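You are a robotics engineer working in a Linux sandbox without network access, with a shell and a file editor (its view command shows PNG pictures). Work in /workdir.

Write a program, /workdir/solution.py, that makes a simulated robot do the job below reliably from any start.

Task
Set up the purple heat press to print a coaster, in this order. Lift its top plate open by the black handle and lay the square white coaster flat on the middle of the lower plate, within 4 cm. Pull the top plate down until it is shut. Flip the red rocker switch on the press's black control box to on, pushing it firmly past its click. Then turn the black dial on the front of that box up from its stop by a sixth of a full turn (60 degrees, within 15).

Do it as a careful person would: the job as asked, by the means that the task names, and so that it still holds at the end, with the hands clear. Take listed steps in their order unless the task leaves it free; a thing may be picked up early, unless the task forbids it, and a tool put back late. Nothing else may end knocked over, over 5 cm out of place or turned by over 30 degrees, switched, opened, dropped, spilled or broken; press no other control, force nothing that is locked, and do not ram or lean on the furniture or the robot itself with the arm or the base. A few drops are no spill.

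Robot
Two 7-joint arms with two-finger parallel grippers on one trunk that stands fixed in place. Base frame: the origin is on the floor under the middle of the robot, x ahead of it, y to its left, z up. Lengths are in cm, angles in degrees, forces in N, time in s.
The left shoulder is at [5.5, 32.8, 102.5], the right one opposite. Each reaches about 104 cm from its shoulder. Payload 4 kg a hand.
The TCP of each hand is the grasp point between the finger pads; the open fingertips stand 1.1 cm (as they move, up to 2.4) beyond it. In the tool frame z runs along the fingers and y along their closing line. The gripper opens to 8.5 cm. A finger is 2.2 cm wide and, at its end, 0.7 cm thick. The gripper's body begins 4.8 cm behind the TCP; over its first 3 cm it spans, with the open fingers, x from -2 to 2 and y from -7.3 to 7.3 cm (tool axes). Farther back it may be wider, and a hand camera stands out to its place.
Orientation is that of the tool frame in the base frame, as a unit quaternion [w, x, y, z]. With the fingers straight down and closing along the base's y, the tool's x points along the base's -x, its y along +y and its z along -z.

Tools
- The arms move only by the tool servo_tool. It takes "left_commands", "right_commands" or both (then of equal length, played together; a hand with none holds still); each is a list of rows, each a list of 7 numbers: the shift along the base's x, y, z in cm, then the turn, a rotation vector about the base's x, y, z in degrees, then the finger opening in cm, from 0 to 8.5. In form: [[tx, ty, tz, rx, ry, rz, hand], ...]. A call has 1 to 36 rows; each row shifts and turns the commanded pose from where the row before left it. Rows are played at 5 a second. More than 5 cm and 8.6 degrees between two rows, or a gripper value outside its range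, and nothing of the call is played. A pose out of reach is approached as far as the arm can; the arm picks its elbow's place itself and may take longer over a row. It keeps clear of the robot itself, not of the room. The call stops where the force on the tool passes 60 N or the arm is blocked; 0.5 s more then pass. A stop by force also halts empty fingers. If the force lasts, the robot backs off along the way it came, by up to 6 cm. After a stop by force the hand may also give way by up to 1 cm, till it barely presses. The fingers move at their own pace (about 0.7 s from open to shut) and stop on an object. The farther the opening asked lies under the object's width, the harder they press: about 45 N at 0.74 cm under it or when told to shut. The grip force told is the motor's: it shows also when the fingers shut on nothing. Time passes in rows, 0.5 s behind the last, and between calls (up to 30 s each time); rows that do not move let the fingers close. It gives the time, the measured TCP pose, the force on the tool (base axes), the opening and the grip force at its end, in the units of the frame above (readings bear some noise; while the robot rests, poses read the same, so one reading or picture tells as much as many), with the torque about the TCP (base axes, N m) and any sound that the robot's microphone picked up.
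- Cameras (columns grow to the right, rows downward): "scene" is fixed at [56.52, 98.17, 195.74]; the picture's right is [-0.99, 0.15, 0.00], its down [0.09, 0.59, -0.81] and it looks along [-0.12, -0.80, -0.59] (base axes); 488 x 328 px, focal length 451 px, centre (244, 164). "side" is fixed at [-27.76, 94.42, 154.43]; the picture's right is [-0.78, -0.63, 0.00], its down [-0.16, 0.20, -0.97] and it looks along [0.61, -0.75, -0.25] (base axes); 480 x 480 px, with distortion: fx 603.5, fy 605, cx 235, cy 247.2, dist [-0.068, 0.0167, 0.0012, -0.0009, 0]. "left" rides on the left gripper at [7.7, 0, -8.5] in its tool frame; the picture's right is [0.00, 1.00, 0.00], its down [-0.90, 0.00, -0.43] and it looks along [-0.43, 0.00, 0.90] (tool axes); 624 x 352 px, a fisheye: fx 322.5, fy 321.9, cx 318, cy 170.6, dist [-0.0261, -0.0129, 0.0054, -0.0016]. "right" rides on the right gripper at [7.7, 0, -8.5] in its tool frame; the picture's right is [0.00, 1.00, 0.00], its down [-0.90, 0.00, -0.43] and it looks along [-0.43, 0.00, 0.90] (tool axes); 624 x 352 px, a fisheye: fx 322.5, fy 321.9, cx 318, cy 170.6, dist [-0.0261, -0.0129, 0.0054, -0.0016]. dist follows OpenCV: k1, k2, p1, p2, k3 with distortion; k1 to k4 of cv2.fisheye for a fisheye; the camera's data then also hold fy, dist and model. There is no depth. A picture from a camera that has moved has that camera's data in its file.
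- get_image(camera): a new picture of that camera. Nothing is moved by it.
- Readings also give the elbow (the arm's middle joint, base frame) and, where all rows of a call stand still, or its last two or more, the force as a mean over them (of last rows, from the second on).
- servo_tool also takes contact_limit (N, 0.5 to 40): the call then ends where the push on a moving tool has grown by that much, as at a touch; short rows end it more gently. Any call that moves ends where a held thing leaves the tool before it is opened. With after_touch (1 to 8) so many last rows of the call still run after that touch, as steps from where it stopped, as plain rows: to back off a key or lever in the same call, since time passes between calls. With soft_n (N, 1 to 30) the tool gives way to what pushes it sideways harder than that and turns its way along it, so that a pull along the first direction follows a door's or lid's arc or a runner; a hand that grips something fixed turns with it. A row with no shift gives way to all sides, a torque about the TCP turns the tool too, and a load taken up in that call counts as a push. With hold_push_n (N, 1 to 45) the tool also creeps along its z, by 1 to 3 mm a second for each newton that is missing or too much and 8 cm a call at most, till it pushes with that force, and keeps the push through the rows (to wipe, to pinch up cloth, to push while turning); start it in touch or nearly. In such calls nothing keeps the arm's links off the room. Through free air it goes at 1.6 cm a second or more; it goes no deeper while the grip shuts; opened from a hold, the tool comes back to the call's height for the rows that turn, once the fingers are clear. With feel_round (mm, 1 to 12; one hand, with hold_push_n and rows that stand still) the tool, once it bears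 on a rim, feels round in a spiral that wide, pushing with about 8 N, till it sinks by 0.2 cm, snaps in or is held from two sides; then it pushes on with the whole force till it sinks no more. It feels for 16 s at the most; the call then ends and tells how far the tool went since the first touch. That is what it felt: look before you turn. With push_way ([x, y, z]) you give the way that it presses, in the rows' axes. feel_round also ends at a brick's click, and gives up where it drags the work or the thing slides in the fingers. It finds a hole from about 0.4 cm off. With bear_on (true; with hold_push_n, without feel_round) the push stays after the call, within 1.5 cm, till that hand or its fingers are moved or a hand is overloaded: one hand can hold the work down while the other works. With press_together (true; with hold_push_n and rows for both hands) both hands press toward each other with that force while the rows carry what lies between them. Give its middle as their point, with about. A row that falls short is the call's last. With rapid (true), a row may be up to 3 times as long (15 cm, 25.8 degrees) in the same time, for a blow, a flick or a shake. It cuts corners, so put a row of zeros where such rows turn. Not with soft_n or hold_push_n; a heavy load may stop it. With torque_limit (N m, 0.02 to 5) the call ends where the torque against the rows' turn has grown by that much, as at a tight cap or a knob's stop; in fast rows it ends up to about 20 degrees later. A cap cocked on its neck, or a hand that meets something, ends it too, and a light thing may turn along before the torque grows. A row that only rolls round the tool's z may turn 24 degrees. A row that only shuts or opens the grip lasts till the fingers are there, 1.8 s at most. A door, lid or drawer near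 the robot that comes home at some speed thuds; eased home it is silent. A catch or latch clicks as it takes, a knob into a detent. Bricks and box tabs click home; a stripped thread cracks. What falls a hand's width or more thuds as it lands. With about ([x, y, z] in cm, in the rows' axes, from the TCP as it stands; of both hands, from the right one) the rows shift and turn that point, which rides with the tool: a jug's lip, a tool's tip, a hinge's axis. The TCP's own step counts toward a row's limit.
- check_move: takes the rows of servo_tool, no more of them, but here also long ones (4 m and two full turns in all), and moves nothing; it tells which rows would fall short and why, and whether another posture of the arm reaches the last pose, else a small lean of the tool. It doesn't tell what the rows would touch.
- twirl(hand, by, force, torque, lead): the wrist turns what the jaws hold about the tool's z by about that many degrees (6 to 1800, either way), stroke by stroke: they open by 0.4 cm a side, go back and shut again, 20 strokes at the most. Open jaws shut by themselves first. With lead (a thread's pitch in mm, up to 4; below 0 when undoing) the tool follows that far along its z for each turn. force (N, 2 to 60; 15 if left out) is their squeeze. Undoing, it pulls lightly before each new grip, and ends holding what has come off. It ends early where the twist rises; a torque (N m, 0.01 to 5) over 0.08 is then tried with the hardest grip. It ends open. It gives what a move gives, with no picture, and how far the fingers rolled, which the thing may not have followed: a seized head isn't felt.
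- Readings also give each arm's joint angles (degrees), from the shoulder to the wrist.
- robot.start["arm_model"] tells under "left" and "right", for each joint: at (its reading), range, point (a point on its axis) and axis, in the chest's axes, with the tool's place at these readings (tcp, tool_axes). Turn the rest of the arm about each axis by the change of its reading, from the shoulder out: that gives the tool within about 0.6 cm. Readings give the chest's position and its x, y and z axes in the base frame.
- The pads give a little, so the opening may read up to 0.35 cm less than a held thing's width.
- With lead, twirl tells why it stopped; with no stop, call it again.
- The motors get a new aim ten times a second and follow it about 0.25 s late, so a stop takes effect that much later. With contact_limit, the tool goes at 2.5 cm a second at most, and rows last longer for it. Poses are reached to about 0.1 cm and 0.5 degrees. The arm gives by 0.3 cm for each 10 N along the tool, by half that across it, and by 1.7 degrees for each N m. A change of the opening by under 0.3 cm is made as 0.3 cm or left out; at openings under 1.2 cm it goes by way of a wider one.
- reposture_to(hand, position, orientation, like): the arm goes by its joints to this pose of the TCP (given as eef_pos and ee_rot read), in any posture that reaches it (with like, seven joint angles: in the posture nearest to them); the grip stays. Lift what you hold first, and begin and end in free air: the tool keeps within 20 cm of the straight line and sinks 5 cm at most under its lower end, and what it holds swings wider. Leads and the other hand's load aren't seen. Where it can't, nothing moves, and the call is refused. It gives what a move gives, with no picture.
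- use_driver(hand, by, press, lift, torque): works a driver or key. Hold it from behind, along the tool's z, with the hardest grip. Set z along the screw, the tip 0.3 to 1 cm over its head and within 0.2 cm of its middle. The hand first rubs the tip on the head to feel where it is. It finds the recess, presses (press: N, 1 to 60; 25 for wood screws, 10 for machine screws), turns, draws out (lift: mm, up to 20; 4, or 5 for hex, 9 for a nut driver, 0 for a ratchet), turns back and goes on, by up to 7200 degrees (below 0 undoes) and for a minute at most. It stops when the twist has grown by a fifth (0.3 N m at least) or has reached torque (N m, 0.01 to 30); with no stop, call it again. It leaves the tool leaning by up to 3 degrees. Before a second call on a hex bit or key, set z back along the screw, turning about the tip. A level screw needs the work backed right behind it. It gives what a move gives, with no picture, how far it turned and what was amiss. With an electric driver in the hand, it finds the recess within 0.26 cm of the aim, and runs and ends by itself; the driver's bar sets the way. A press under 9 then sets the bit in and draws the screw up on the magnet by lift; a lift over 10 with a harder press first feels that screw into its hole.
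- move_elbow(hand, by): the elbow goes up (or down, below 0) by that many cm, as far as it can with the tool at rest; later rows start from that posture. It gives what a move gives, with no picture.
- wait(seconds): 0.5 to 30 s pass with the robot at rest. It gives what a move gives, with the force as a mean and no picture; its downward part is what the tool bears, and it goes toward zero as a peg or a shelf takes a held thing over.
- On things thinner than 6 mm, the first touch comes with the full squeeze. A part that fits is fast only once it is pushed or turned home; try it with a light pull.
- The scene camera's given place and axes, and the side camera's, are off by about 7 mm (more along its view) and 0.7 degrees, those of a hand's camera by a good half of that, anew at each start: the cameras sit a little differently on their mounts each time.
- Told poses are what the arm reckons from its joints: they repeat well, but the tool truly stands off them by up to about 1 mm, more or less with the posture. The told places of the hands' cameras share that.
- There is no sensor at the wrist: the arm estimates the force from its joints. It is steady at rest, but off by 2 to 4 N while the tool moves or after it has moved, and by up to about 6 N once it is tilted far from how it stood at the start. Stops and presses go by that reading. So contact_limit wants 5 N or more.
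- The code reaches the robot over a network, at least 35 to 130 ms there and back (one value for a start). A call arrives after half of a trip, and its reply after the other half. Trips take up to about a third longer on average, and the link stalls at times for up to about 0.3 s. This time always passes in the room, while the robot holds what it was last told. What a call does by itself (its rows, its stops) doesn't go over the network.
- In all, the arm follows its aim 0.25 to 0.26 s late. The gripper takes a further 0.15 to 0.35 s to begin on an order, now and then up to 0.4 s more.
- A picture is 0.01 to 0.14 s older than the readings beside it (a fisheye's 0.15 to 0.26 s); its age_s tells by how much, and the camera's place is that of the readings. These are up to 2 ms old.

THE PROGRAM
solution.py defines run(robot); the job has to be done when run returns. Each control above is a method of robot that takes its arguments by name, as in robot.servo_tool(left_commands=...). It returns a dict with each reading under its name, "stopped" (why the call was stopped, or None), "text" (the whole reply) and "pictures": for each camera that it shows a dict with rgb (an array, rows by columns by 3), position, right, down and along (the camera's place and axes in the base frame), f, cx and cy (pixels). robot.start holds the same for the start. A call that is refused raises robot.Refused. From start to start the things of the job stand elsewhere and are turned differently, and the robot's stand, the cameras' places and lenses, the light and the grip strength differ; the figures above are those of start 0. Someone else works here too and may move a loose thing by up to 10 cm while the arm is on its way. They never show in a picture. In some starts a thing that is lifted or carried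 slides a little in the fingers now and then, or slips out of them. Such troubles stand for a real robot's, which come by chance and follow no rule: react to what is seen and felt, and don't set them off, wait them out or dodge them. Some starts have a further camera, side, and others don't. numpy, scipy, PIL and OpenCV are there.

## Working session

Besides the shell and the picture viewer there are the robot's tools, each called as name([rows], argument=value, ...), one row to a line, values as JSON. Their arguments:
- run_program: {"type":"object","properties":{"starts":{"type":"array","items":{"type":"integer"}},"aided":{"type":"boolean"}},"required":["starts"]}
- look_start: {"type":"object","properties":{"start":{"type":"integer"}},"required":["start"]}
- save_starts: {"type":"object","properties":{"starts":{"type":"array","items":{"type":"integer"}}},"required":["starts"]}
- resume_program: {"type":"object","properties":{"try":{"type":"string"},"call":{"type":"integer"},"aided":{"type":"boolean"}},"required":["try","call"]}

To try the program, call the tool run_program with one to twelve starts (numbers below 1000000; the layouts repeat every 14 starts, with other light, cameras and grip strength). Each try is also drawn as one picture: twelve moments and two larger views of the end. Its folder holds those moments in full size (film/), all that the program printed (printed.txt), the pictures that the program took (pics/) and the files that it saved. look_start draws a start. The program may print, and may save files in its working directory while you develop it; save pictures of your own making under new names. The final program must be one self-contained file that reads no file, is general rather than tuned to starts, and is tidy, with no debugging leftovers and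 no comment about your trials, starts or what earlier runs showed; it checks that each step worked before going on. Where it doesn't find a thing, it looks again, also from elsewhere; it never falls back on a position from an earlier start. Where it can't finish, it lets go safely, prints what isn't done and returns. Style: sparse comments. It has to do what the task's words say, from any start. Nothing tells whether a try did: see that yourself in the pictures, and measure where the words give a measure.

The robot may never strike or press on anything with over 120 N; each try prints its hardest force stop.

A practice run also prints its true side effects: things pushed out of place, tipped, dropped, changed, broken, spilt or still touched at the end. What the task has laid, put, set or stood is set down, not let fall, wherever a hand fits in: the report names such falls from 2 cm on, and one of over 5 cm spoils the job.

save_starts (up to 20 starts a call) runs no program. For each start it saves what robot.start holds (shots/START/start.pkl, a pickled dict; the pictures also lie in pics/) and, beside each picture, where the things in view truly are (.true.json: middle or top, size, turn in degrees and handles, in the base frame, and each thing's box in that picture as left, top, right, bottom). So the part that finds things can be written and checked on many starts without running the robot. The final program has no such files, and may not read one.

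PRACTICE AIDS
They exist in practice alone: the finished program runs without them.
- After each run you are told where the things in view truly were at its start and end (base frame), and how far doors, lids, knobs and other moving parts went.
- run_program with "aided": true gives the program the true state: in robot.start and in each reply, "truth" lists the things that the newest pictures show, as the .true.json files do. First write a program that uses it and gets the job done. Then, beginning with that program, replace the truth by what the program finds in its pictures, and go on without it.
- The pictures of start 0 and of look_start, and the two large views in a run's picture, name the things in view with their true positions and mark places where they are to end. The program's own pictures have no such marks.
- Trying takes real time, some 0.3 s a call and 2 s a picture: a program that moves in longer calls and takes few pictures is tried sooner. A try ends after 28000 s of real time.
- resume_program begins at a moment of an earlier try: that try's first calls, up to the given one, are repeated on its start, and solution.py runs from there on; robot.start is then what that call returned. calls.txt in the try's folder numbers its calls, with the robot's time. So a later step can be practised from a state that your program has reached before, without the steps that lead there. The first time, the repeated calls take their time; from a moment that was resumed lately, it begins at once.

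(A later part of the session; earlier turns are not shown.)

run_program(starts=[56,57,58,59,60,61,62,63,64,65,66,67])

```text
start 56: the program ran to its end; ended at 275 s after 103 calls; force stops 0; side effects: none; picture: runs/021_start56/film.png
truly, at the start (base frame, cm): heat press top platen middle [63.4, -10.0, 102.4], turned to -0.0 degrees (shut 0.0, open 50.0); coaster blank middle [41.6, -9.1, 90.2], turned 172.0 degrees; heat press power switch middle [53.7, 9.5, 93.8], turned to -7.0 degrees (shut -7.0, open 7.0); heat press heat dial middle [53.0, 15.2, 93.8], turned to -0.0 degrees (shut 0.0, open 120.0); mug blank middle [42.0, 30.6, 94.8], turned -90.0 degrees; mug press jaw middle [56.9, 51.3, 97.0], turned to 80.0 degrees (shut 0.0, open 80.0); mug press power switch middle [56.7, 54.5, 93.8], turned to -7.0 degrees (shut -7.0, open 7.0); mug press heat dial middle [56.0, 60.2, 93.8], turned to -0.0 degrees (shut 0.0, open 120.0); press bench middle drawer middle [51.8, 45.0, 75.3], slid to 0.0 (shut 0.0, open 37.4); press cloth middle [44.0, 70.0, 90.3], its own corners [[50.6, 63.4, 90.1], [50.7, 64.0, 90.3], [50.3, 63.9, 90.4], [49.9, 63.5, 90.6]], 27% lying open
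truly, at the end (base frame, cm): heat press top platen middle [63.4, -10.0, 102.5], turned to 0.2 degrees (shut 0.0, open 50.0); coaster blank middle [62.1, -10.3, 99.4], turned 172.0 degrees; heat press power switch middle [53.7, 9.5, 93.8], turned to 7.0 degrees (shut -7.0, open 7.0); heat press heat dial middle [53.0, 15.2, 93.8], turned to 60.0 degrees (shut 0.0, open 120.0); mug blank middle [42.0, 30.6, 94.8], turned -90.0 degrees; mug press jaw middle [56.9, 51.3, 97.0], turned to 80.0 degrees (shut 0.0, open 80.0); mug press power switch middle [56.7, 54.5, 93.8], turned to -7.0 degrees (shut -7.0, open 7.0); mug press heat dial middle [56.0, 60.2, 93.8], turned to -0.0 degrees (shut 0.0, open 120.0)
truly, parts that move: heat press top platen turns from 0 (shut) to 50 (open) degrees: -0 at the start, -0 to 49.6 on the way, 0.2 at the end; heat press power switch turns from -7 (shut) to 7 (open) degrees: -7 at the start, -7 to 7 on the way, 7 at the end; heat press heat dial turns from 0 (shut) to 120 (open) degrees: -0 at the start, -0 to 60 on the way, 60 at the end; mug press jaw turns from 0 (shut) to 80 (open) degrees: 80 at the start, 80 to 80 on the way, 80 at the end; mug press power switch turns from -7 (shut) to 7 (open) degrees: -7 at the start, -7 to -7 on the way, -7 at the end; mug press heat dial turns from 0 (shut) to 120 (open) degrees: -0 at the start, -0 to -0 on the way, -0 at the end; press bench middle drawer slides from 0 (shut) to 374 (open) mm: 0 at the start, 0 to 0 on the way, 0 at the end
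The coaster is in the shut press, the switch is on and the dial is set.

start 57: the program ran to its end; ended at 278 s after 105 calls; force stops 0; side effects: none; picture: runs/021_start57/film.png
truly, at the start (base frame, cm): heat press top platen middle [68.4, -10.0, 102.4], turned to -0.0 degrees (shut 0.0, open 50.0); coaster blank middle [44.9, 9.8, 90.2], turned 134.0 degrees; heat press power switch middle [58.7, 9.5, 93.8], turned to -7.0 degrees (shut -7.0, open 7.0); heat press heat dial middle [58.0, 15.2, 93.8], turned to -0.0 degrees (shut 0.0, open 120.0); mug blank middle [47.0, 38.0, 94.8], turned -90.0 degrees; mug press jaw middle [61.9, 51.3, 97.0], turned to 80.0 degrees (shut 0.0, open 80.0); mug press heat dial middle [61.0, 60.2, 93.8], turned to -0.0 degrees (shut 0.0, open 120.0); press bench middle drawer middle [56.8, 45.0, 75.3], slid to 0.0 (shut 0.0, open 37.4); press cloth middle [49.0, 70.0, 90.3], its own corners [[55.6, 63.4, 90.1], [55.7, 64.0, 90.3], [55.3, 63.9, 90.4], [54.9, 63.5, 90.6]], 27% lying open
truly, at the end (base frame, cm): heat press top platen middle [68.4, -10.0, 102.5], turned to 0.3 degrees (shut 0.0, open 50.0); coaster blank middle [66.7, -10.2, 99.4], turned 119.0 degrees; heat press power switch middle [58.7, 9.5, 93.8], turned to 7.0 degrees (shut -7.0, open 7.0); heat press heat dial middle [58.0, 15.2, 93.8], turned to 59.5 degrees (shut 0.0, open 120.0); mug blank middle [47.0, 38.0, 94.8], turned -90.0 degrees; mug press jaw middle [61.9, 51.3, 97.0], turned to 80.0 degrees (shut 0.0, open 80.0)
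truly, parts that move: heat press top platen turns from 0 (shut) to 50 (open) degrees: -0 at the start, -0 to 49.1 on the way, 0.3 at the end; heat press power switch turns from -7 (shut) to 7 (open) degrees: -7 at the start, -7 to 7 on the way, 7 at the end; heat press heat dial turns from 0 (shut) to 120 (open) degrees: -0 at the start, -0 to 59.5 on the way, 59.5 at the end; mug press jaw turns from 0 (shut) to 80 (open) degrees: 80 at the start, 80 to 80 on the way, 80 at the end; mug press heat dial turns from 0 (shut) to 120 (open) degrees: -0 at the start, -0 to -0 on the way, -0 at the end; press bench middle drawer slides from 0 (shut) to 374 (open) mm: 0 at the start, 0 to 0 on the way, 0 at the end; mug press power switch turns from -7 (shut) to 7 (open) degrees: -7 at the start, -7 to -7 on the way, -7 at the end
The coaster is in the shut press, the switch is on and the dial is set.

start 58: the program ran to its end; ended at 279 s after 105 calls; force stops 0; side effects: none; picture: runs/021_start58/film.png
truly, at the start (base frame, cm): heat press top platen middle [78.4, -10.0, 102.4], turned to -0.0 degrees (shut 0.0, open 50.0); coaster blank middle [56.1, 3.3, 90.2], turned 55.0 degrees; heat press power switch middle [68.7, 9.5, 93.8], turned to -7.0 degrees (shut -7.0, open 7.0); heat press heat dial middle [68.0, 15.2, 93.8], turned to -0.0 degrees (shut 0.0, open 120.0); mug blank middle [57.0, 36.7, 94.8], turned -90.0 degrees; mug press jaw middle [71.9, 51.3, 97.0], turned to 80.0 degrees (shut 0.0, open 80.0)
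truly, at the end (base frame, cm): heat press top platen middle [78.4, -10.0, 102.5], turned to 0.3 degrees (shut 0.0, open 50.0); coaster blank middle [76.8, -10.5, 99.4], turned 54.0 degrees; heat press power switch middle [68.7, 9.5, 93.8], turned to 7.0 degrees (shut -7.0, open 7.0); heat press heat dial middle [68.0, 15.2, 93.8], turned to 60.5 degrees (shut 0.0, open 120.0); mug blank middle [57.0, 36.7, 94.8], turned -90.0 degrees; mug press jaw middle [71.9, 51.3, 97.0], turned to 80.0 degrees (shut 0.0, open 80.0); mug press heat dial middle [71.0, 60.2, 93.8], turned to -0.0 degrees (shut 0.0, open 120.0)
truly, parts that move: heat press top platen turns from 0 (shut) to 50 (open) degrees: -0 at the start, -0 to 48.1 on the way, 0.3 at the end; heat press power switch turns from -7 (shut) to 7 (open) degrees: -7 at the start, -7 to 7 on the way, 7 at the end; heat press heat dial turns from 0 (shut) to 120 (open) degrees: -0 at the start, -0 to 60.5 on the way, 60.5 at the end; mug press jaw turns from 0 (shut) to 80 (open) degrees: 80 at the start, 80 to 80 on the way, 80 at the end; mug press power switch turns from -7 (shut) to 7 (open) degrees: -7 at the start, -7 to -7 on the way, -7 at the end; mug press heat dial turns from 0 (shut) to 120 (open) degrees: -0 at the start, -0 to -0 on the way, -0 at the end; press bench middle drawer slides from 0 (shut) to 374 (open) mm: 0 at the start, 0 to 0 on the way, 0 at the end
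The coaster is in the shut press, the switch is on and the dial is set.

start 59: the program ran to its end; ended at 254 s after 101 calls; force stops 0; side effects: none; picture: runs/021_start59/film.png
truly, at the start (base frame, cm): heat press top platen middle [73.4, -5.0, 102.4], turned to -0.0 degrees (shut 0.0, open 50.0); coaster blank middle [49.6, -24.1, 90.2], turned 162.0 degrees; heat press power switch middle [63.7, 14.5, 93.8], turned to -7.0 degrees (shut -7.0, open 7.0); heat press heat dial middle [63.0, 20.2, 93.8], turned to -0.0 degrees (shut 0.0, open 120.0); mug blank middle [52.0, 21.2, 94.8], turned -90.0 degrees; mug press jaw middle [66.9, 56.3, 97.0], turned to 80.0 degrees (shut 0.0, open 80.0); mug press power switch middle [66.7, 59.5, 93.8], turned to -7.0 degrees (shut -7.0, open 7.0)
truly, at the end (base frame, cm): heat press top platen middle [73.4, -5.0, 102.5], turned to 0.3 degrees (shut 0.0, open 50.0); coaster blank middle [72.0, -5.6, 99.4], turned 158.0 degrees; heat press power switch middle [63.7, 14.5, 93.8], turned to 7.0 degrees (shut -7.0, open 7.0); heat press heat dial middle [63.0, 20.2, 93.8], turned to 59.8 degrees (shut 0.0, open 120.0); mug press jaw middle [66.9, 56.3, 97.0], turned to 80.0 degrees (shut 0.0, open 80.0); mug blank middle [52.0, 21.2, 94.8], turned -90.0 degrees; mug press power switch middle [66.7, 59.5, 93.8], turned to -7.0 degrees (shut -7.0, open 7.0); mug press heat dial middle [66.0, 65.2, 93.8], turned to -0.0 degrees (shut 0.0, open 120.0)
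truly, parts that move: heat press top platen turns from 0 (shut) to 50 (open) degrees: -0 at the start, -0 to 48.7 on the way, 0.3 at the end; heat press power switch turns from -7 (shut) to 7 (open) degrees: -7 at the start, -7 to 7 on the way, 7 at the end; heat press heat dial turns from 0 (shut) to 120 (open) degrees: -0 at the start, -0 to 59.8 on the way, 59.8 at the end; mug press jaw turns from 0 (shut) to 80 (open) degrees: 80 at the start, 80 to 80 on the way, 80 at the end; mug press power switch turns from -7 (shut) to 7 (open) degrees: -7 at the start, -7 to -7 on the way, -7 at the end; mug press heat dial turns from 0 (shut) to 120 (open) degrees: -0 at the start, -0 to -0 on the way, -0 at the end; press bench middle drawer slides from 0 (shut) to 374 (open) mm: 0 at the start, 0 to 0 on the way, 0 at the end
The coaster is in the shut press, the switch is on and the dial is set.

start 60: the program ran to its end; ended at 271 s after 101 calls; force stops 0; side effects: none; picture: runs/021_start60/film.png
truly, at the start (base frame, cm): heat press top platen middle [63.4, -5.0, 102.4], turned to -0.0 degrees (shut 0.0, open 50.0); coaster blank middle [40.8, -6.9, 90.2], turned 48.0 degrees; heat press power switch middle [53.7, 14.5, 93.8], turned to -7.0 degrees (shut -7.0, open 7.0); heat press heat dial middle [53.0, 20.2, 93.8], turned to -0.0 degrees (shut 0.0, open 120.0); mug blank middle [42.0, 21.8, 94.8], turned -90.0 degrees; mug press jaw middle [56.9, 56.3, 97.0], turned to 80.0 degrees (shut 0.0, open 80.0); mug press power switch middle [56.7, 59.5, 93.8], turned to -7.0 degrees (shut -7.0, open 7.0); mug press heat dial middle [56.0, 65.2, 93.8], turned to -0.0 degrees (shut 0.0, open 120.0); press bench middle drawer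 middle [51.8, 50.0, 75.3], slid to 0.0 (shut 0.0, open 37.4)
truly, at the end (base frame, cm): heat press top platen middle [63.4, -5.0, 102.5], turned to 0.3 degrees (shut 0.0, open 50.0); coaster blank middle [61.6, -5.3, 99.4], turned 48.0 degrees; heat press power switch middle [53.7, 14.5, 93.8], turned to 7.0 degrees (shut -7.0, open 7.0); heat press heat dial middle [53.0, 20.2, 93.8], turned to 59.9 degrees (shut 0.0, open 120.0); mug press jaw middle [56.9, 56.3, 97.0], turned to 80.0 degrees (shut 0.0, open 80.0); mug blank middle [42.0, 21.8, 94.8], turned -90.0 degrees; mug press power switch middle [56.7, 59.5, 93.8], turned to -7.0 degrees (shut -7.0, open 7.0)
truly, parts that move: heat press top platen turns from 0 (shut) to 50 (open) degrees: -0 at the start, -0 to 50 on the way, 0.3 at the end; heat press power switch turns from -7 (shut) to 7 (open) degrees: -7 at the start, -7 to 7 on the way, 7 at the end; heat press heat dial turns from 0 (shut) to 120 (open) degrees: -0 at the start, -0 to 59.9 on the way, 59.9 at the end; mug press jaw turns from 0 (shut) to 80 (open) degrees: 80 at the start, 80 to 80 on the way, 80 at the end; mug press power switch turns from -7 (shut) to 7 (open) degrees: -7 at the start, -7 to -7 on the way, -7 at the end; mug press heat dial turns from 0 (shut) to 120 (open) degrees: -0 at the start, -0 to -0 on the way, -0 at the end; press bench middle drawer slides from 0 (shut) to 374 (open) mm: 0 at the start, 0 to 0 on the way, 0 at the end
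The coaster is in the shut press, the switch is on and the dial is set.

start 61: the program ran to its end; ended at 258 s after 102 calls; force stops 0; side effects: none; picture: runs/021_start61/film.png
truly, at the start (base frame, cm): heat press top platen middle [63.4, -15.0, 102.4], turned to -0.0 degrees (shut 0.0, open 50.0); coaster blank middle [39.5, -11.8, 90.2], turned 109.0 degrees; heat press power switch middle [53.7, 4.5, 93.8], turned to -7.0 degrees (shut -7.0, open 7.0); heat press heat dial middle [53.0, 10.2, 93.8], turned to -0.0 degrees (shut 0.0, open 120.0); mug blank middle [42.0, 13.9, 94.8], turned -90.0 degrees; mug press jaw middle [56.9, 46.3, 97.0], turned to 80.0 degrees (shut 0.0, open 80.0); mug press power switch middle [56.7, 49.5, 93.8], turned to -7.0 degrees (shut -7.0, open 7.0); mug press heat dial middle [56.0, 55.2, 93.8], turned to -0.0 degrees (shut 0.0, open 120.0); press cloth middle [44.0, 65.0, 90.3], its own corners [[50.6, 58.4, 90.1], [50.7, 59.0, 90.3], [50.3, 58.9, 90.4], [49.9, 58.5, 90.6]], 27% lying open; press bench middle drawer middle [51.8, 40.0, 75.3], slid to 0.0 (shut 0.0, open 37.4)
truly, at the end (base frame, cm): heat press top platen middle [63.4, -15.0, 102.5], turned to 0.2 degrees (shut 0.0, open 50.0); coaster blank middle [61.9, -15.3, 99.4], turned 102.0 degrees; heat press power switch middle [53.7, 4.5, 93.8], turned to 7.0 degrees (shut -7.0, open 7.0); heat press heat dial middle [53.0, 10.2, 93.8], turned to 59.7 degrees (shut 0.0, open 120.0); mug blank middle [42.0, 13.9, 94.8], turned -90.0 degrees; mug press jaw middle [56.9, 46.3, 97.0], turned to 80.0 degrees (shut 0.0, open 80.0); mug press power switch middle [56.7, 49.5, 93.8], turned to -7.0 degrees (shut -7.0, open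 7.0); mug press heat dial middle [56.0, 55.2, 93.8], turned to -0.0 degrees (shut 0.0, open 120.0)
truly, parts that move: heat press top platen turns from 0 (shut) to 50 (open) degrees: -0 at the start, -0 to 49.8 on the way, 0.2 at the end; heat press power switch turns from -7 (shut) to 7 (open) degrees: -7 at the start, -7 to 7 on the way, 7 at the end; heat press heat dial turns from 0 (shut) to 120 (open) degrees: -0 at the start, -0 to 59.7 on the way, 59.7 at the end; mug press jaw turns from 0 (shut) to 80 (open) degrees: 80 at the start, 80 to 80 on the way, 80 at the end; mug press power switch turns from -7 (shut) to 7 (open) degrees: -7 at the start, -7 to -7 on the way, -7 at the end; mug press heat dial turns from 0 (shut) to 120 (open) degrees: -0 at the start, -0 to -0 on the way, -0 at the end; press bench middle drawer slides from 0 (shut) to 374 (open) mm: 0 at the start, 0 to 0 on the way, 0 at the end
The coaster is in the shut press, the switch is on and the dial is set.

start 62: the program ran to its end; ended at 279 s after 102 calls; force stops 0; side effects: none; picture: runs/021_start62/film.png
truly, at the start (base frame, cm): heat press top platen middle [68.4, 0.0, 102.4], turned to -0.0 degrees (shut 0.0, open 50.0); coaster blank middle [45.8, -23.3, 90.2], turned 89.0 degrees; heat press power switch middle [58.7, 19.5, 93.8], turned to -7.0 degrees (shut -7.0, open 7.0); heat press heat dial middle [58.0, 25.2, 93.8], turned to -0.0 degrees (shut 0.0, open 120.0); mug blank middle [47.0, 29.9, 94.8], turned -90.0 degrees; mug press jaw middle [61.9, 61.3, 97.0], turned to 80.0 degrees (shut 0.0, open 80.0)
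truly, at the end (base frame, cm): heat press top platen middle [68.4, 0.0, 102.5], turned to 0.2 degrees (shut 0.0, open 50.0); coaster blank middle [67.0, -0.4, 99.4], turned 89.0 degrees; heat press power switch middle [58.7, 19.5, 93.8], turned to 7.0 degrees (shut -7.0, open 7.0); heat press heat dial middle [58.0, 25.2, 93.8], turned to 59.7 degrees (shut 0.0, open 120.0); mug blank middle [47.0, 29.9, 94.8], turned -90.0 degrees; mug press jaw middle [61.9, 61.3, 97.0], turned to 80.0 degrees (shut 0.0, open 80.0)
truly, parts that move: heat press top platen turns from 0 (shut) to 50 (open) degrees: -0 at the start, -0 to 49.2 on the way, 0.2 at the end; heat press power switch turns from -7 (shut) to 7 (open) degrees: -7 at the start, -7 to 7 on the way, 7 at the end; heat press heat dial turns from 0 (shut) to 120 (open) degrees: -0 at the start, -0 to 59.7 on the way, 59.7 at the end; mug press jaw turns from 0 (shut) to 80 (open) degrees: 80 at the start, 80 to 80 on the way, 80 at the end; mug press heat dial turns from 0 (shut) to 120 (open) degrees: -0 at the start, -0 to -0 on the way, -0 at the end; mug press power switch turns from -7 (shut) to 7 (open) degrees: -7 at the start, -7 to -7 on the way, -7 at the end
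The coaster is in the shut press, the switch is on and the dial is set.

start 63: the program ran to its end; ended at 272 s after 101 calls; force stops 0; side effects: none; picture: runs/021_start63/film.png
truly, at the start (base frame, cm): heat press top platen middle [58.4, -5.0, 102.4], turned to -0.0 degrees (shut 0.0, open 50.0); coaster blank middle [35.0, -12.4, 90.2], turned -83.0 degrees; heat press power switch middle [48.7, 14.5, 93.8], turned to -7.0 degrees (shut -7.0, open 7.0); heat press heat dial middle [48.0, 20.2, 93.8], turned to -0.0 degrees (shut 0.0, open 120.0); mug blank middle [37.0, 13.6, 94.8], turned -90.0 degrees; mug press jaw middle [51.9, 56.3, 97.0], turned to 80.0 degrees (shut 0.0, open 80.0); mug press heat dial middle [51.0, 65.2, 93.8], turned to -0.0 degrees (shut 0.0, open 120.0); press bench middle drawer middle [46.8, 50.0, 75.3], slid to 0.0 (shut 0.0, open 37.4)
truly, at the end (base frame, cm): heat press top platen middle [58.4, -5.0, 102.5], turned to 0.3 degrees (shut 0.0, open 50.0); coaster blank middle [57.0, -5.3, 99.4], turned -84.0 degrees; heat press power switch middle [48.7, 14.5, 93.8], turned to 7.0 degrees (shut -7.0, open 7.0); heat press heat dial middle [48.0, 20.2, 93.8], turned to 60.0 degrees (shut 0.0, open 120.0); mug press jaw middle [51.9, 56.3, 97.0], turned to 80.0 degrees (shut 0.0, open 80.0); mug blank middle [37.0, 13.6, 94.8], turned -90.0 degrees
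truly, parts that move: heat press top platen turns from 0 (shut) to 50 (open) degrees: -0 at the start, -0 to 49.5 on the way, 0.3 at the end; heat press power switch turns from -7 (shut) to 7 (open) degrees: -7 at the start, -7 to 7 on the way, 7 at the end; heat press heat dial turns from 0 (shut) to 120 (open) degrees: -0 at the start, -0 to 60 on the way, 60 at the end; mug press jaw turns from 0 (shut) to 80 (open) degrees: 80 at the start, 80 to 80 on the way, 80 at the end; mug press heat dial turns from 0 (shut) to 120 (open) degrees: -0 at the start, -0 to -0 on the way, -0 at the end; press bench middle drawer slides from 0 (shut) to 374 (open) mm: 0 at the start, 0 to 0 on the way, 0 at the end; mug press power switch turns from -7 (shut) to 7 (open) degrees: -7 at the start, -7 to -7 on the way, -7 at the end
The coaster is in the shut press, the switch is on and the dial is set.

start 64: the program ran to its end; ended at 282 s after 105 calls; force stops 0; side effects: none; picture: runs/021_start64/film.png
truly, at the start (base frame, cm): heat press top platen middle [58.4, -10.0, 102.4], turned to -0.0 degrees (shut 0.0, open 50.0); coaster blank middle [37.2, 12.4, 90.2], turned 140.0 degrees; heat press power switch middle [48.7, 9.5, 93.8], turned to -7.0 degrees (shut -7.0, open 7.0); heat press heat dial middle [48.0, 15.2, 93.8], turned to -0.0 degrees (shut 0.0, open 120.0); mug blank middle [37.0, 36.5, 94.8], turned -90.0 degrees; mug press jaw middle [51.9, 51.3, 97.0], turned to 80.0 degrees (shut 0.0, open 80.0); mug press heat dial middle [51.0, 60.2, 93.8], turned to -0.0 degrees (shut 0.0, open 120.0); press bench middle drawer middle [46.8, 45.0, 75.3], slid to 0.0 (shut 0.0, open 37.4); press cloth middle [39.0, 70.0, 90.3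], its own corners [[45.6, 63.4, 90.1], [45.7, 64.0, 90.3], [45.3, 63.9, 90.4], [44.9, 63.5, 90.6]], 27% lying open
truly, at the end (base frame, cm): heat press top platen middle [58.4, -10.0, 102.5], turned to 0.3 degrees (shut 0.0, open 50.0); coaster blank middle [57.1, -10.6, 99.4], turned 140.0 degrees; heat press power switch middle [48.7, 9.5, 93.8], turned to 7.0 degrees (shut -7.0, open 7.0); heat press heat dial middle [48.0, 15.2, 93.8], turned to 59.7 degrees (shut 0.0, open 120.0); mug blank middle [37.0, 36.5, 94.8], turned -90.0 degrees; mug press jaw middle [51.9, 51.3, 97.0], turned to 80.0 degrees (shut 0.0, open 80.0)
truly, parts that move: heat press top platen turns from 0 (shut) to 50 (open) degrees: -0 at the start, -0 to 49 on the way, 0.3 at the end; heat press power switch turns from -7 (shut) to 7 (open) degrees: -7 at the start, -7 to 7 on the way, 7 at the end; heat press heat dial turns from 0 (shut) to 120 (open) degrees: -0 at the start, -0 to 59.7 on the way, 59.7 at the end; mug press jaw turns from 0 (shut) to 80 (open) degrees: 80 at the start, 80 to 80 on the way, 80 at the end; mug press heat dial turns from 0 (shut) to 120 (open) degrees: -0 at the start, -0 to -0 on the way, -0 at the end; press bench middle drawer slides from 0 (shut) to 374 (open) mm: 0 at the start, 0 to 0 on the way, 0 at the end; mug press power switch turns from -7 (shut) to 7 (open) degrees: -7 at the start, -7 to -7 on the way, -7 at the end
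The coaster is in the shut press, the switch is on and the dial is set.

start 65: the program ran to its end; ended at 255 s after 107 calls; force stops 0; side effects: none; picture: runs/021_start65/film.png
truly, at the start (base frame, cm): heat press top platen middle [68.4, -10.0, 102.4], turned to -0.0 degrees (shut 0.0, open 50.0); coaster blank middle [45.0, -16.0, 90.2], turned 65.0 degrees; heat press power switch middle [58.7, 9.5, 93.8], turned to -7.0 degrees (shut -7.0, open 7.0); heat press heat dial middle [58.0, 15.2, 93.8], turned to -0.0 degrees (shut 0.0, open 120.0); mug blank middle [47.0, 15.1, 94.8], turned -90.0 degrees; mug press jaw middle [61.9, 51.3, 97.0], turned to 80.0 degrees (shut 0.0, open 80.0); mug press heat dial middle [61.0, 60.2, 93.8], turned to -0.0 degrees (shut 0.0, open 120.0); press bench middle drawer middle [56.8, 45.0, 75.3], slid to 0.0 (shut 0.0, open 37.4); press cloth middle [49.0, 70.0, 90.3], its own corners [[55.6, 63.4, 90.1], [55.7, 64.0, 90.3], [55.3, 63.9, 90.4], [54.9, 63.5, 90.6]], 27% lying open
truly, at the end (base frame, cm): heat press top platen middle [68.4, -10.0, 102.5], turned to 0.3 degrees (shut 0.0, open 50.0); coaster blank middle [66.9, -10.5, 99.4], turned 65.0 degrees; heat press power switch middle [58.7, 9.5, 93.8], turned to 7.0 degrees (shut -7.0, open 7.0); heat press heat dial middle [58.0, 15.2, 93.8], turned to 59.8 degrees (shut 0.0, open 120.0); mug press jaw middle [61.9, 51.3, 97.0], turned to 80.0 degrees (shut 0.0, open 80.0); mug blank middle [47.0, 15.1, 94.8], turned -90.0 degrees
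truly, parts that move: heat press top platen turns from 0 (shut) to 50 (open) degrees: -0 at the start, -0 to 49.4 on the way, 0.3 at the end; heat press power switch turns from -7 (shut) to 7 (open) degrees: -7 at the start, -7 to 7 on the way, 7 at the end; heat press heat dial turns from 0 (shut) to 120 (open) degrees: -0 at the start, -0 to 59.8 on the way, 59.8 at the end; mug press jaw turns from 0 (shut) to 80 (open) degrees: 80 at the start, 80 to 80 on the way, 80 at the end; mug press heat dial turns from 0 (shut) to 120 (open) degrees: -0 at the start, -0 to -0 on the way, -0 at the end; press bench middle drawer slides from 0 (shut) to 374 (open) mm: 0 at the start, 0 to 0 on the way, 0 at the end; mug press power switch turns from -7 (shut) to 7 (open) degrees: -7 at the start, -7 to -7 on the way, -7 at the end
The coaster is in the shut press, the switch is on and the dial is set.

start 66: the program ran to its end; ended at 273 s after 100 calls; force stops 0; side effects: none; picture: runs/021_start66/film.png
truly, at the start (base frame, cm): heat press top platen middle [63.4, -15.0, 102.4], turned to -0.0 degrees (shut 0.0, open 50.0); coaster blank middle [43.1, -27.8, 90.2], turned -174.0 degrees; heat press power switch middle [53.7, 4.5, 93.8], turned to -7.0 degrees (shut -7.0, open 7.0); heat press heat dial middle [53.0, 10.2, 93.8], turned to -0.0 degrees (shut 0.0, open 120.0); mug press jaw middle [56.9, 46.3, 97.0], turned to 80.0 degrees (shut 0.0, open 80.0); mug press heat dial middle [56.0, 55.2, 93.8], turned to -0.0 degrees (shut 0.0, open 120.0); mug blank middle [42.0, 1.6, 94.8], turned -90.0 degrees; press cloth middle [44.0, 65.0, 90.3], its own corners [[50.6, 58.4, 90.1], [50.7, 59.0, 90.3], [50.3, 58.9, 90.4], [49.9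, 58.5, 90.6]], 27% lying open; press bench middle drawer middle [51.8, 40.0, 75.3], slid to 0.0 (shut 0.0, open 37.4)
truly, at the end (base frame, cm): heat press top platen middle [63.4, -15.0, 102.5], turned to 0.2 degrees (shut 0.0, open 50.0); coaster blank middle [62.0, -15.3, 99.4], turned -175.0 degrees; heat press power switch middle [53.7, 4.5, 93.8], turned to 7.0 degrees (shut -7.0, open 7.0); heat press heat dial middle [53.0, 10.2, 93.8], turned to 59.9 degrees (shut 0.0, open 120.0); mug press jaw middle [56.9, 46.3, 97.0], turned to 80.0 degrees (shut 0.0, open 80.0); mug blank middle [42.0, 1.6, 94.8], turned -90.0 degrees
truly, parts that move: heat press top platen turns from 0 (shut) to 50 (open) degrees: -0 at the start, -0 to 49.3 on the way, 0.2 at the end; heat press power switch turns from -7 (shut) to 7 (open) degrees: -7 at the start, -7 to 7 on the way, 7 at the end; heat press heat dial turns from 0 (shut) to 120 (open) degrees: -0 at the start, -0 to 59.9 on the way, 59.9 at the end; mug press jaw turns from 0 (shut) to 80 (open) degrees: 80 at the start, 80 to 80 on the way, 80 at the end; mug press heat dial turns from 0 (shut) to 120 (open) degrees: -0 at the start, -0 to -0 on the way, -0 at the end; press bench middle drawer slides from 0 (shut) to 374 (open) mm: 0 at the start, 0 to 0 on the way, 0 at the end
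The coaster is in the shut press, the switch is on and the dial is set.

start 67: the program ran to its end; ended at 278 s after 102 calls; force stops 0; side effects: none; picture: runs/021_start67/film.png
truly, at the start (base frame, cm): heat press top platen middle [58.4, -10.0, 102.4], turned to -0.0 degrees (shut 0.0, open 50.0); coaster blank middle [36.2, -3.7, 90.2], turned 126.0 degrees; heat press power switch middle [48.7, 9.5, 93.8], turned to -7.0 degrees (shut -7.0, open 7.0); heat press heat dial middle [48.0, 15.2, 93.8], turned to -0.0 degrees (shut 0.0, open 120.0); mug blank middle [37.0, 42.1, 94.8], turned -90.0 degrees; mug press jaw middle [51.9, 51.3, 97.0], turned to 80.0 degrees (shut 0.0, open 80.0); mug press heat dial middle [51.0, 60.2, 93.8], turned to -0.0 degrees (shut 0.0, open 120.0); press bench middle drawer middle [46.8, 45.0, 75.3], slid to 0.0 (shut 0.0, open 37.4); press cloth middle [39.0, 70.0, 90.3], its own corners [[45.6, 63.4, 90.1], [45.7, 64.0, 90.3], [45.3, 63.9, 90.4], [44.9, 63.5, 90.6]], 27% lying open
truly, at the end (base frame, cm): heat press top platen middle [58.4, -10.0, 102.5], turned to 0.3 degrees (shut 0.0, open 50.0); coaster blank middle [57.0, -10.4, 99.4], turned 126.0 degrees; heat press power switch middle [48.7, 9.5, 93.8], turned to 7.0 degrees (shut -7.0, open 7.0); heat press heat dial middle [48.0, 15.2, 93.8], turned to 60.4 degrees (shut 0.0, open 120.0); mug blank middle [37.0, 42.1, 94.8], turned -90.0 degrees; mug press jaw middle [51.9, 51.3, 97.0], turned to 80.0 degrees (shut 0.0, open 80.0)
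truly, parts that move: heat press top platen turns from 0 (shut) to 50 (open) degrees: -0 at the start, -0 to 49.3 on the way, 0.3 at the end; heat press power switch turns from -7 (shut) to 7 (open) degrees: -7 at the start, -7 to 7 on the way, 7 at the end; heat press heat dial turns from 0 (shut) to 120 (open) degrees: -0 at the start, -0 to 60.4 on the way, 60.4 at the end; mug press jaw turns from 0 (shut) to 80 (open) degrees: 80 at the start, 80 to 80 on the way, 80 at the end; mug press heat dial turns from 0 (shut) to 120 (open) degrees: -0 at the start, -0 to -0 on the way, -0 at the end; press bench middle drawer slides from 0 (shut) to 374 (open) mm: 0 at the start, 0 to 0 on the way, 0 at the end; mug press power switch turns from -7 (shut) to 7 (open) degrees: -7 at the start, -7 to -7 on the way, -7 at the end
The coaster is in the shut press, the switch is on and the dial is set.
```

```bash
cd /workdir; md5sum solution.py runs/020_start44/solution.py runs/021_start67/solution.py; grep -nE "open\(|pickle|truth|imread|imwrite|print\(|#" solution.py; wc -l solution.py
```

```text
ddb375762bd56a1d73a5c5f06a39fddf  solution.py
ddb375762bd56a1d73a5c5f06a39fddf  runs/020_start44/solution.py
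ddb375762bd56a1d73a5c5f06a39fddf  runs/021_start67/solution.py
8:# Colours as (log R/G, log B/G) after white balance.
12:# The press in its own frame: origin on the bench under the middle of the lower plate, x to the back.
13:# Its parts are rounded boxes: colour, low corner, high corner, rounding.
39:LANE = -21.3  # x at which the coaster passes the foot of the press at any turn
40:EDGE_MARGIN = 1.6  # how far the overhanging coaster's middle stays on the bench
191:        self.state = np.zeros(16)  # x, y, z, yaw, left mount, right mount
619:        # The fingers come down steeply so that the gripper's body stays above what stands in front of the box.
635:        # At its stop the dial's fin leans 60 degrees left: it is set when the flat grip on it stands upright.
675:            print(f"Stopped: {error}. Not done: {'; '.join(name for name, _ in steps[index:])}.")
677:    print("The coaster is in the shut press, the switch is on and the dial is set.")
677 solution.py
```

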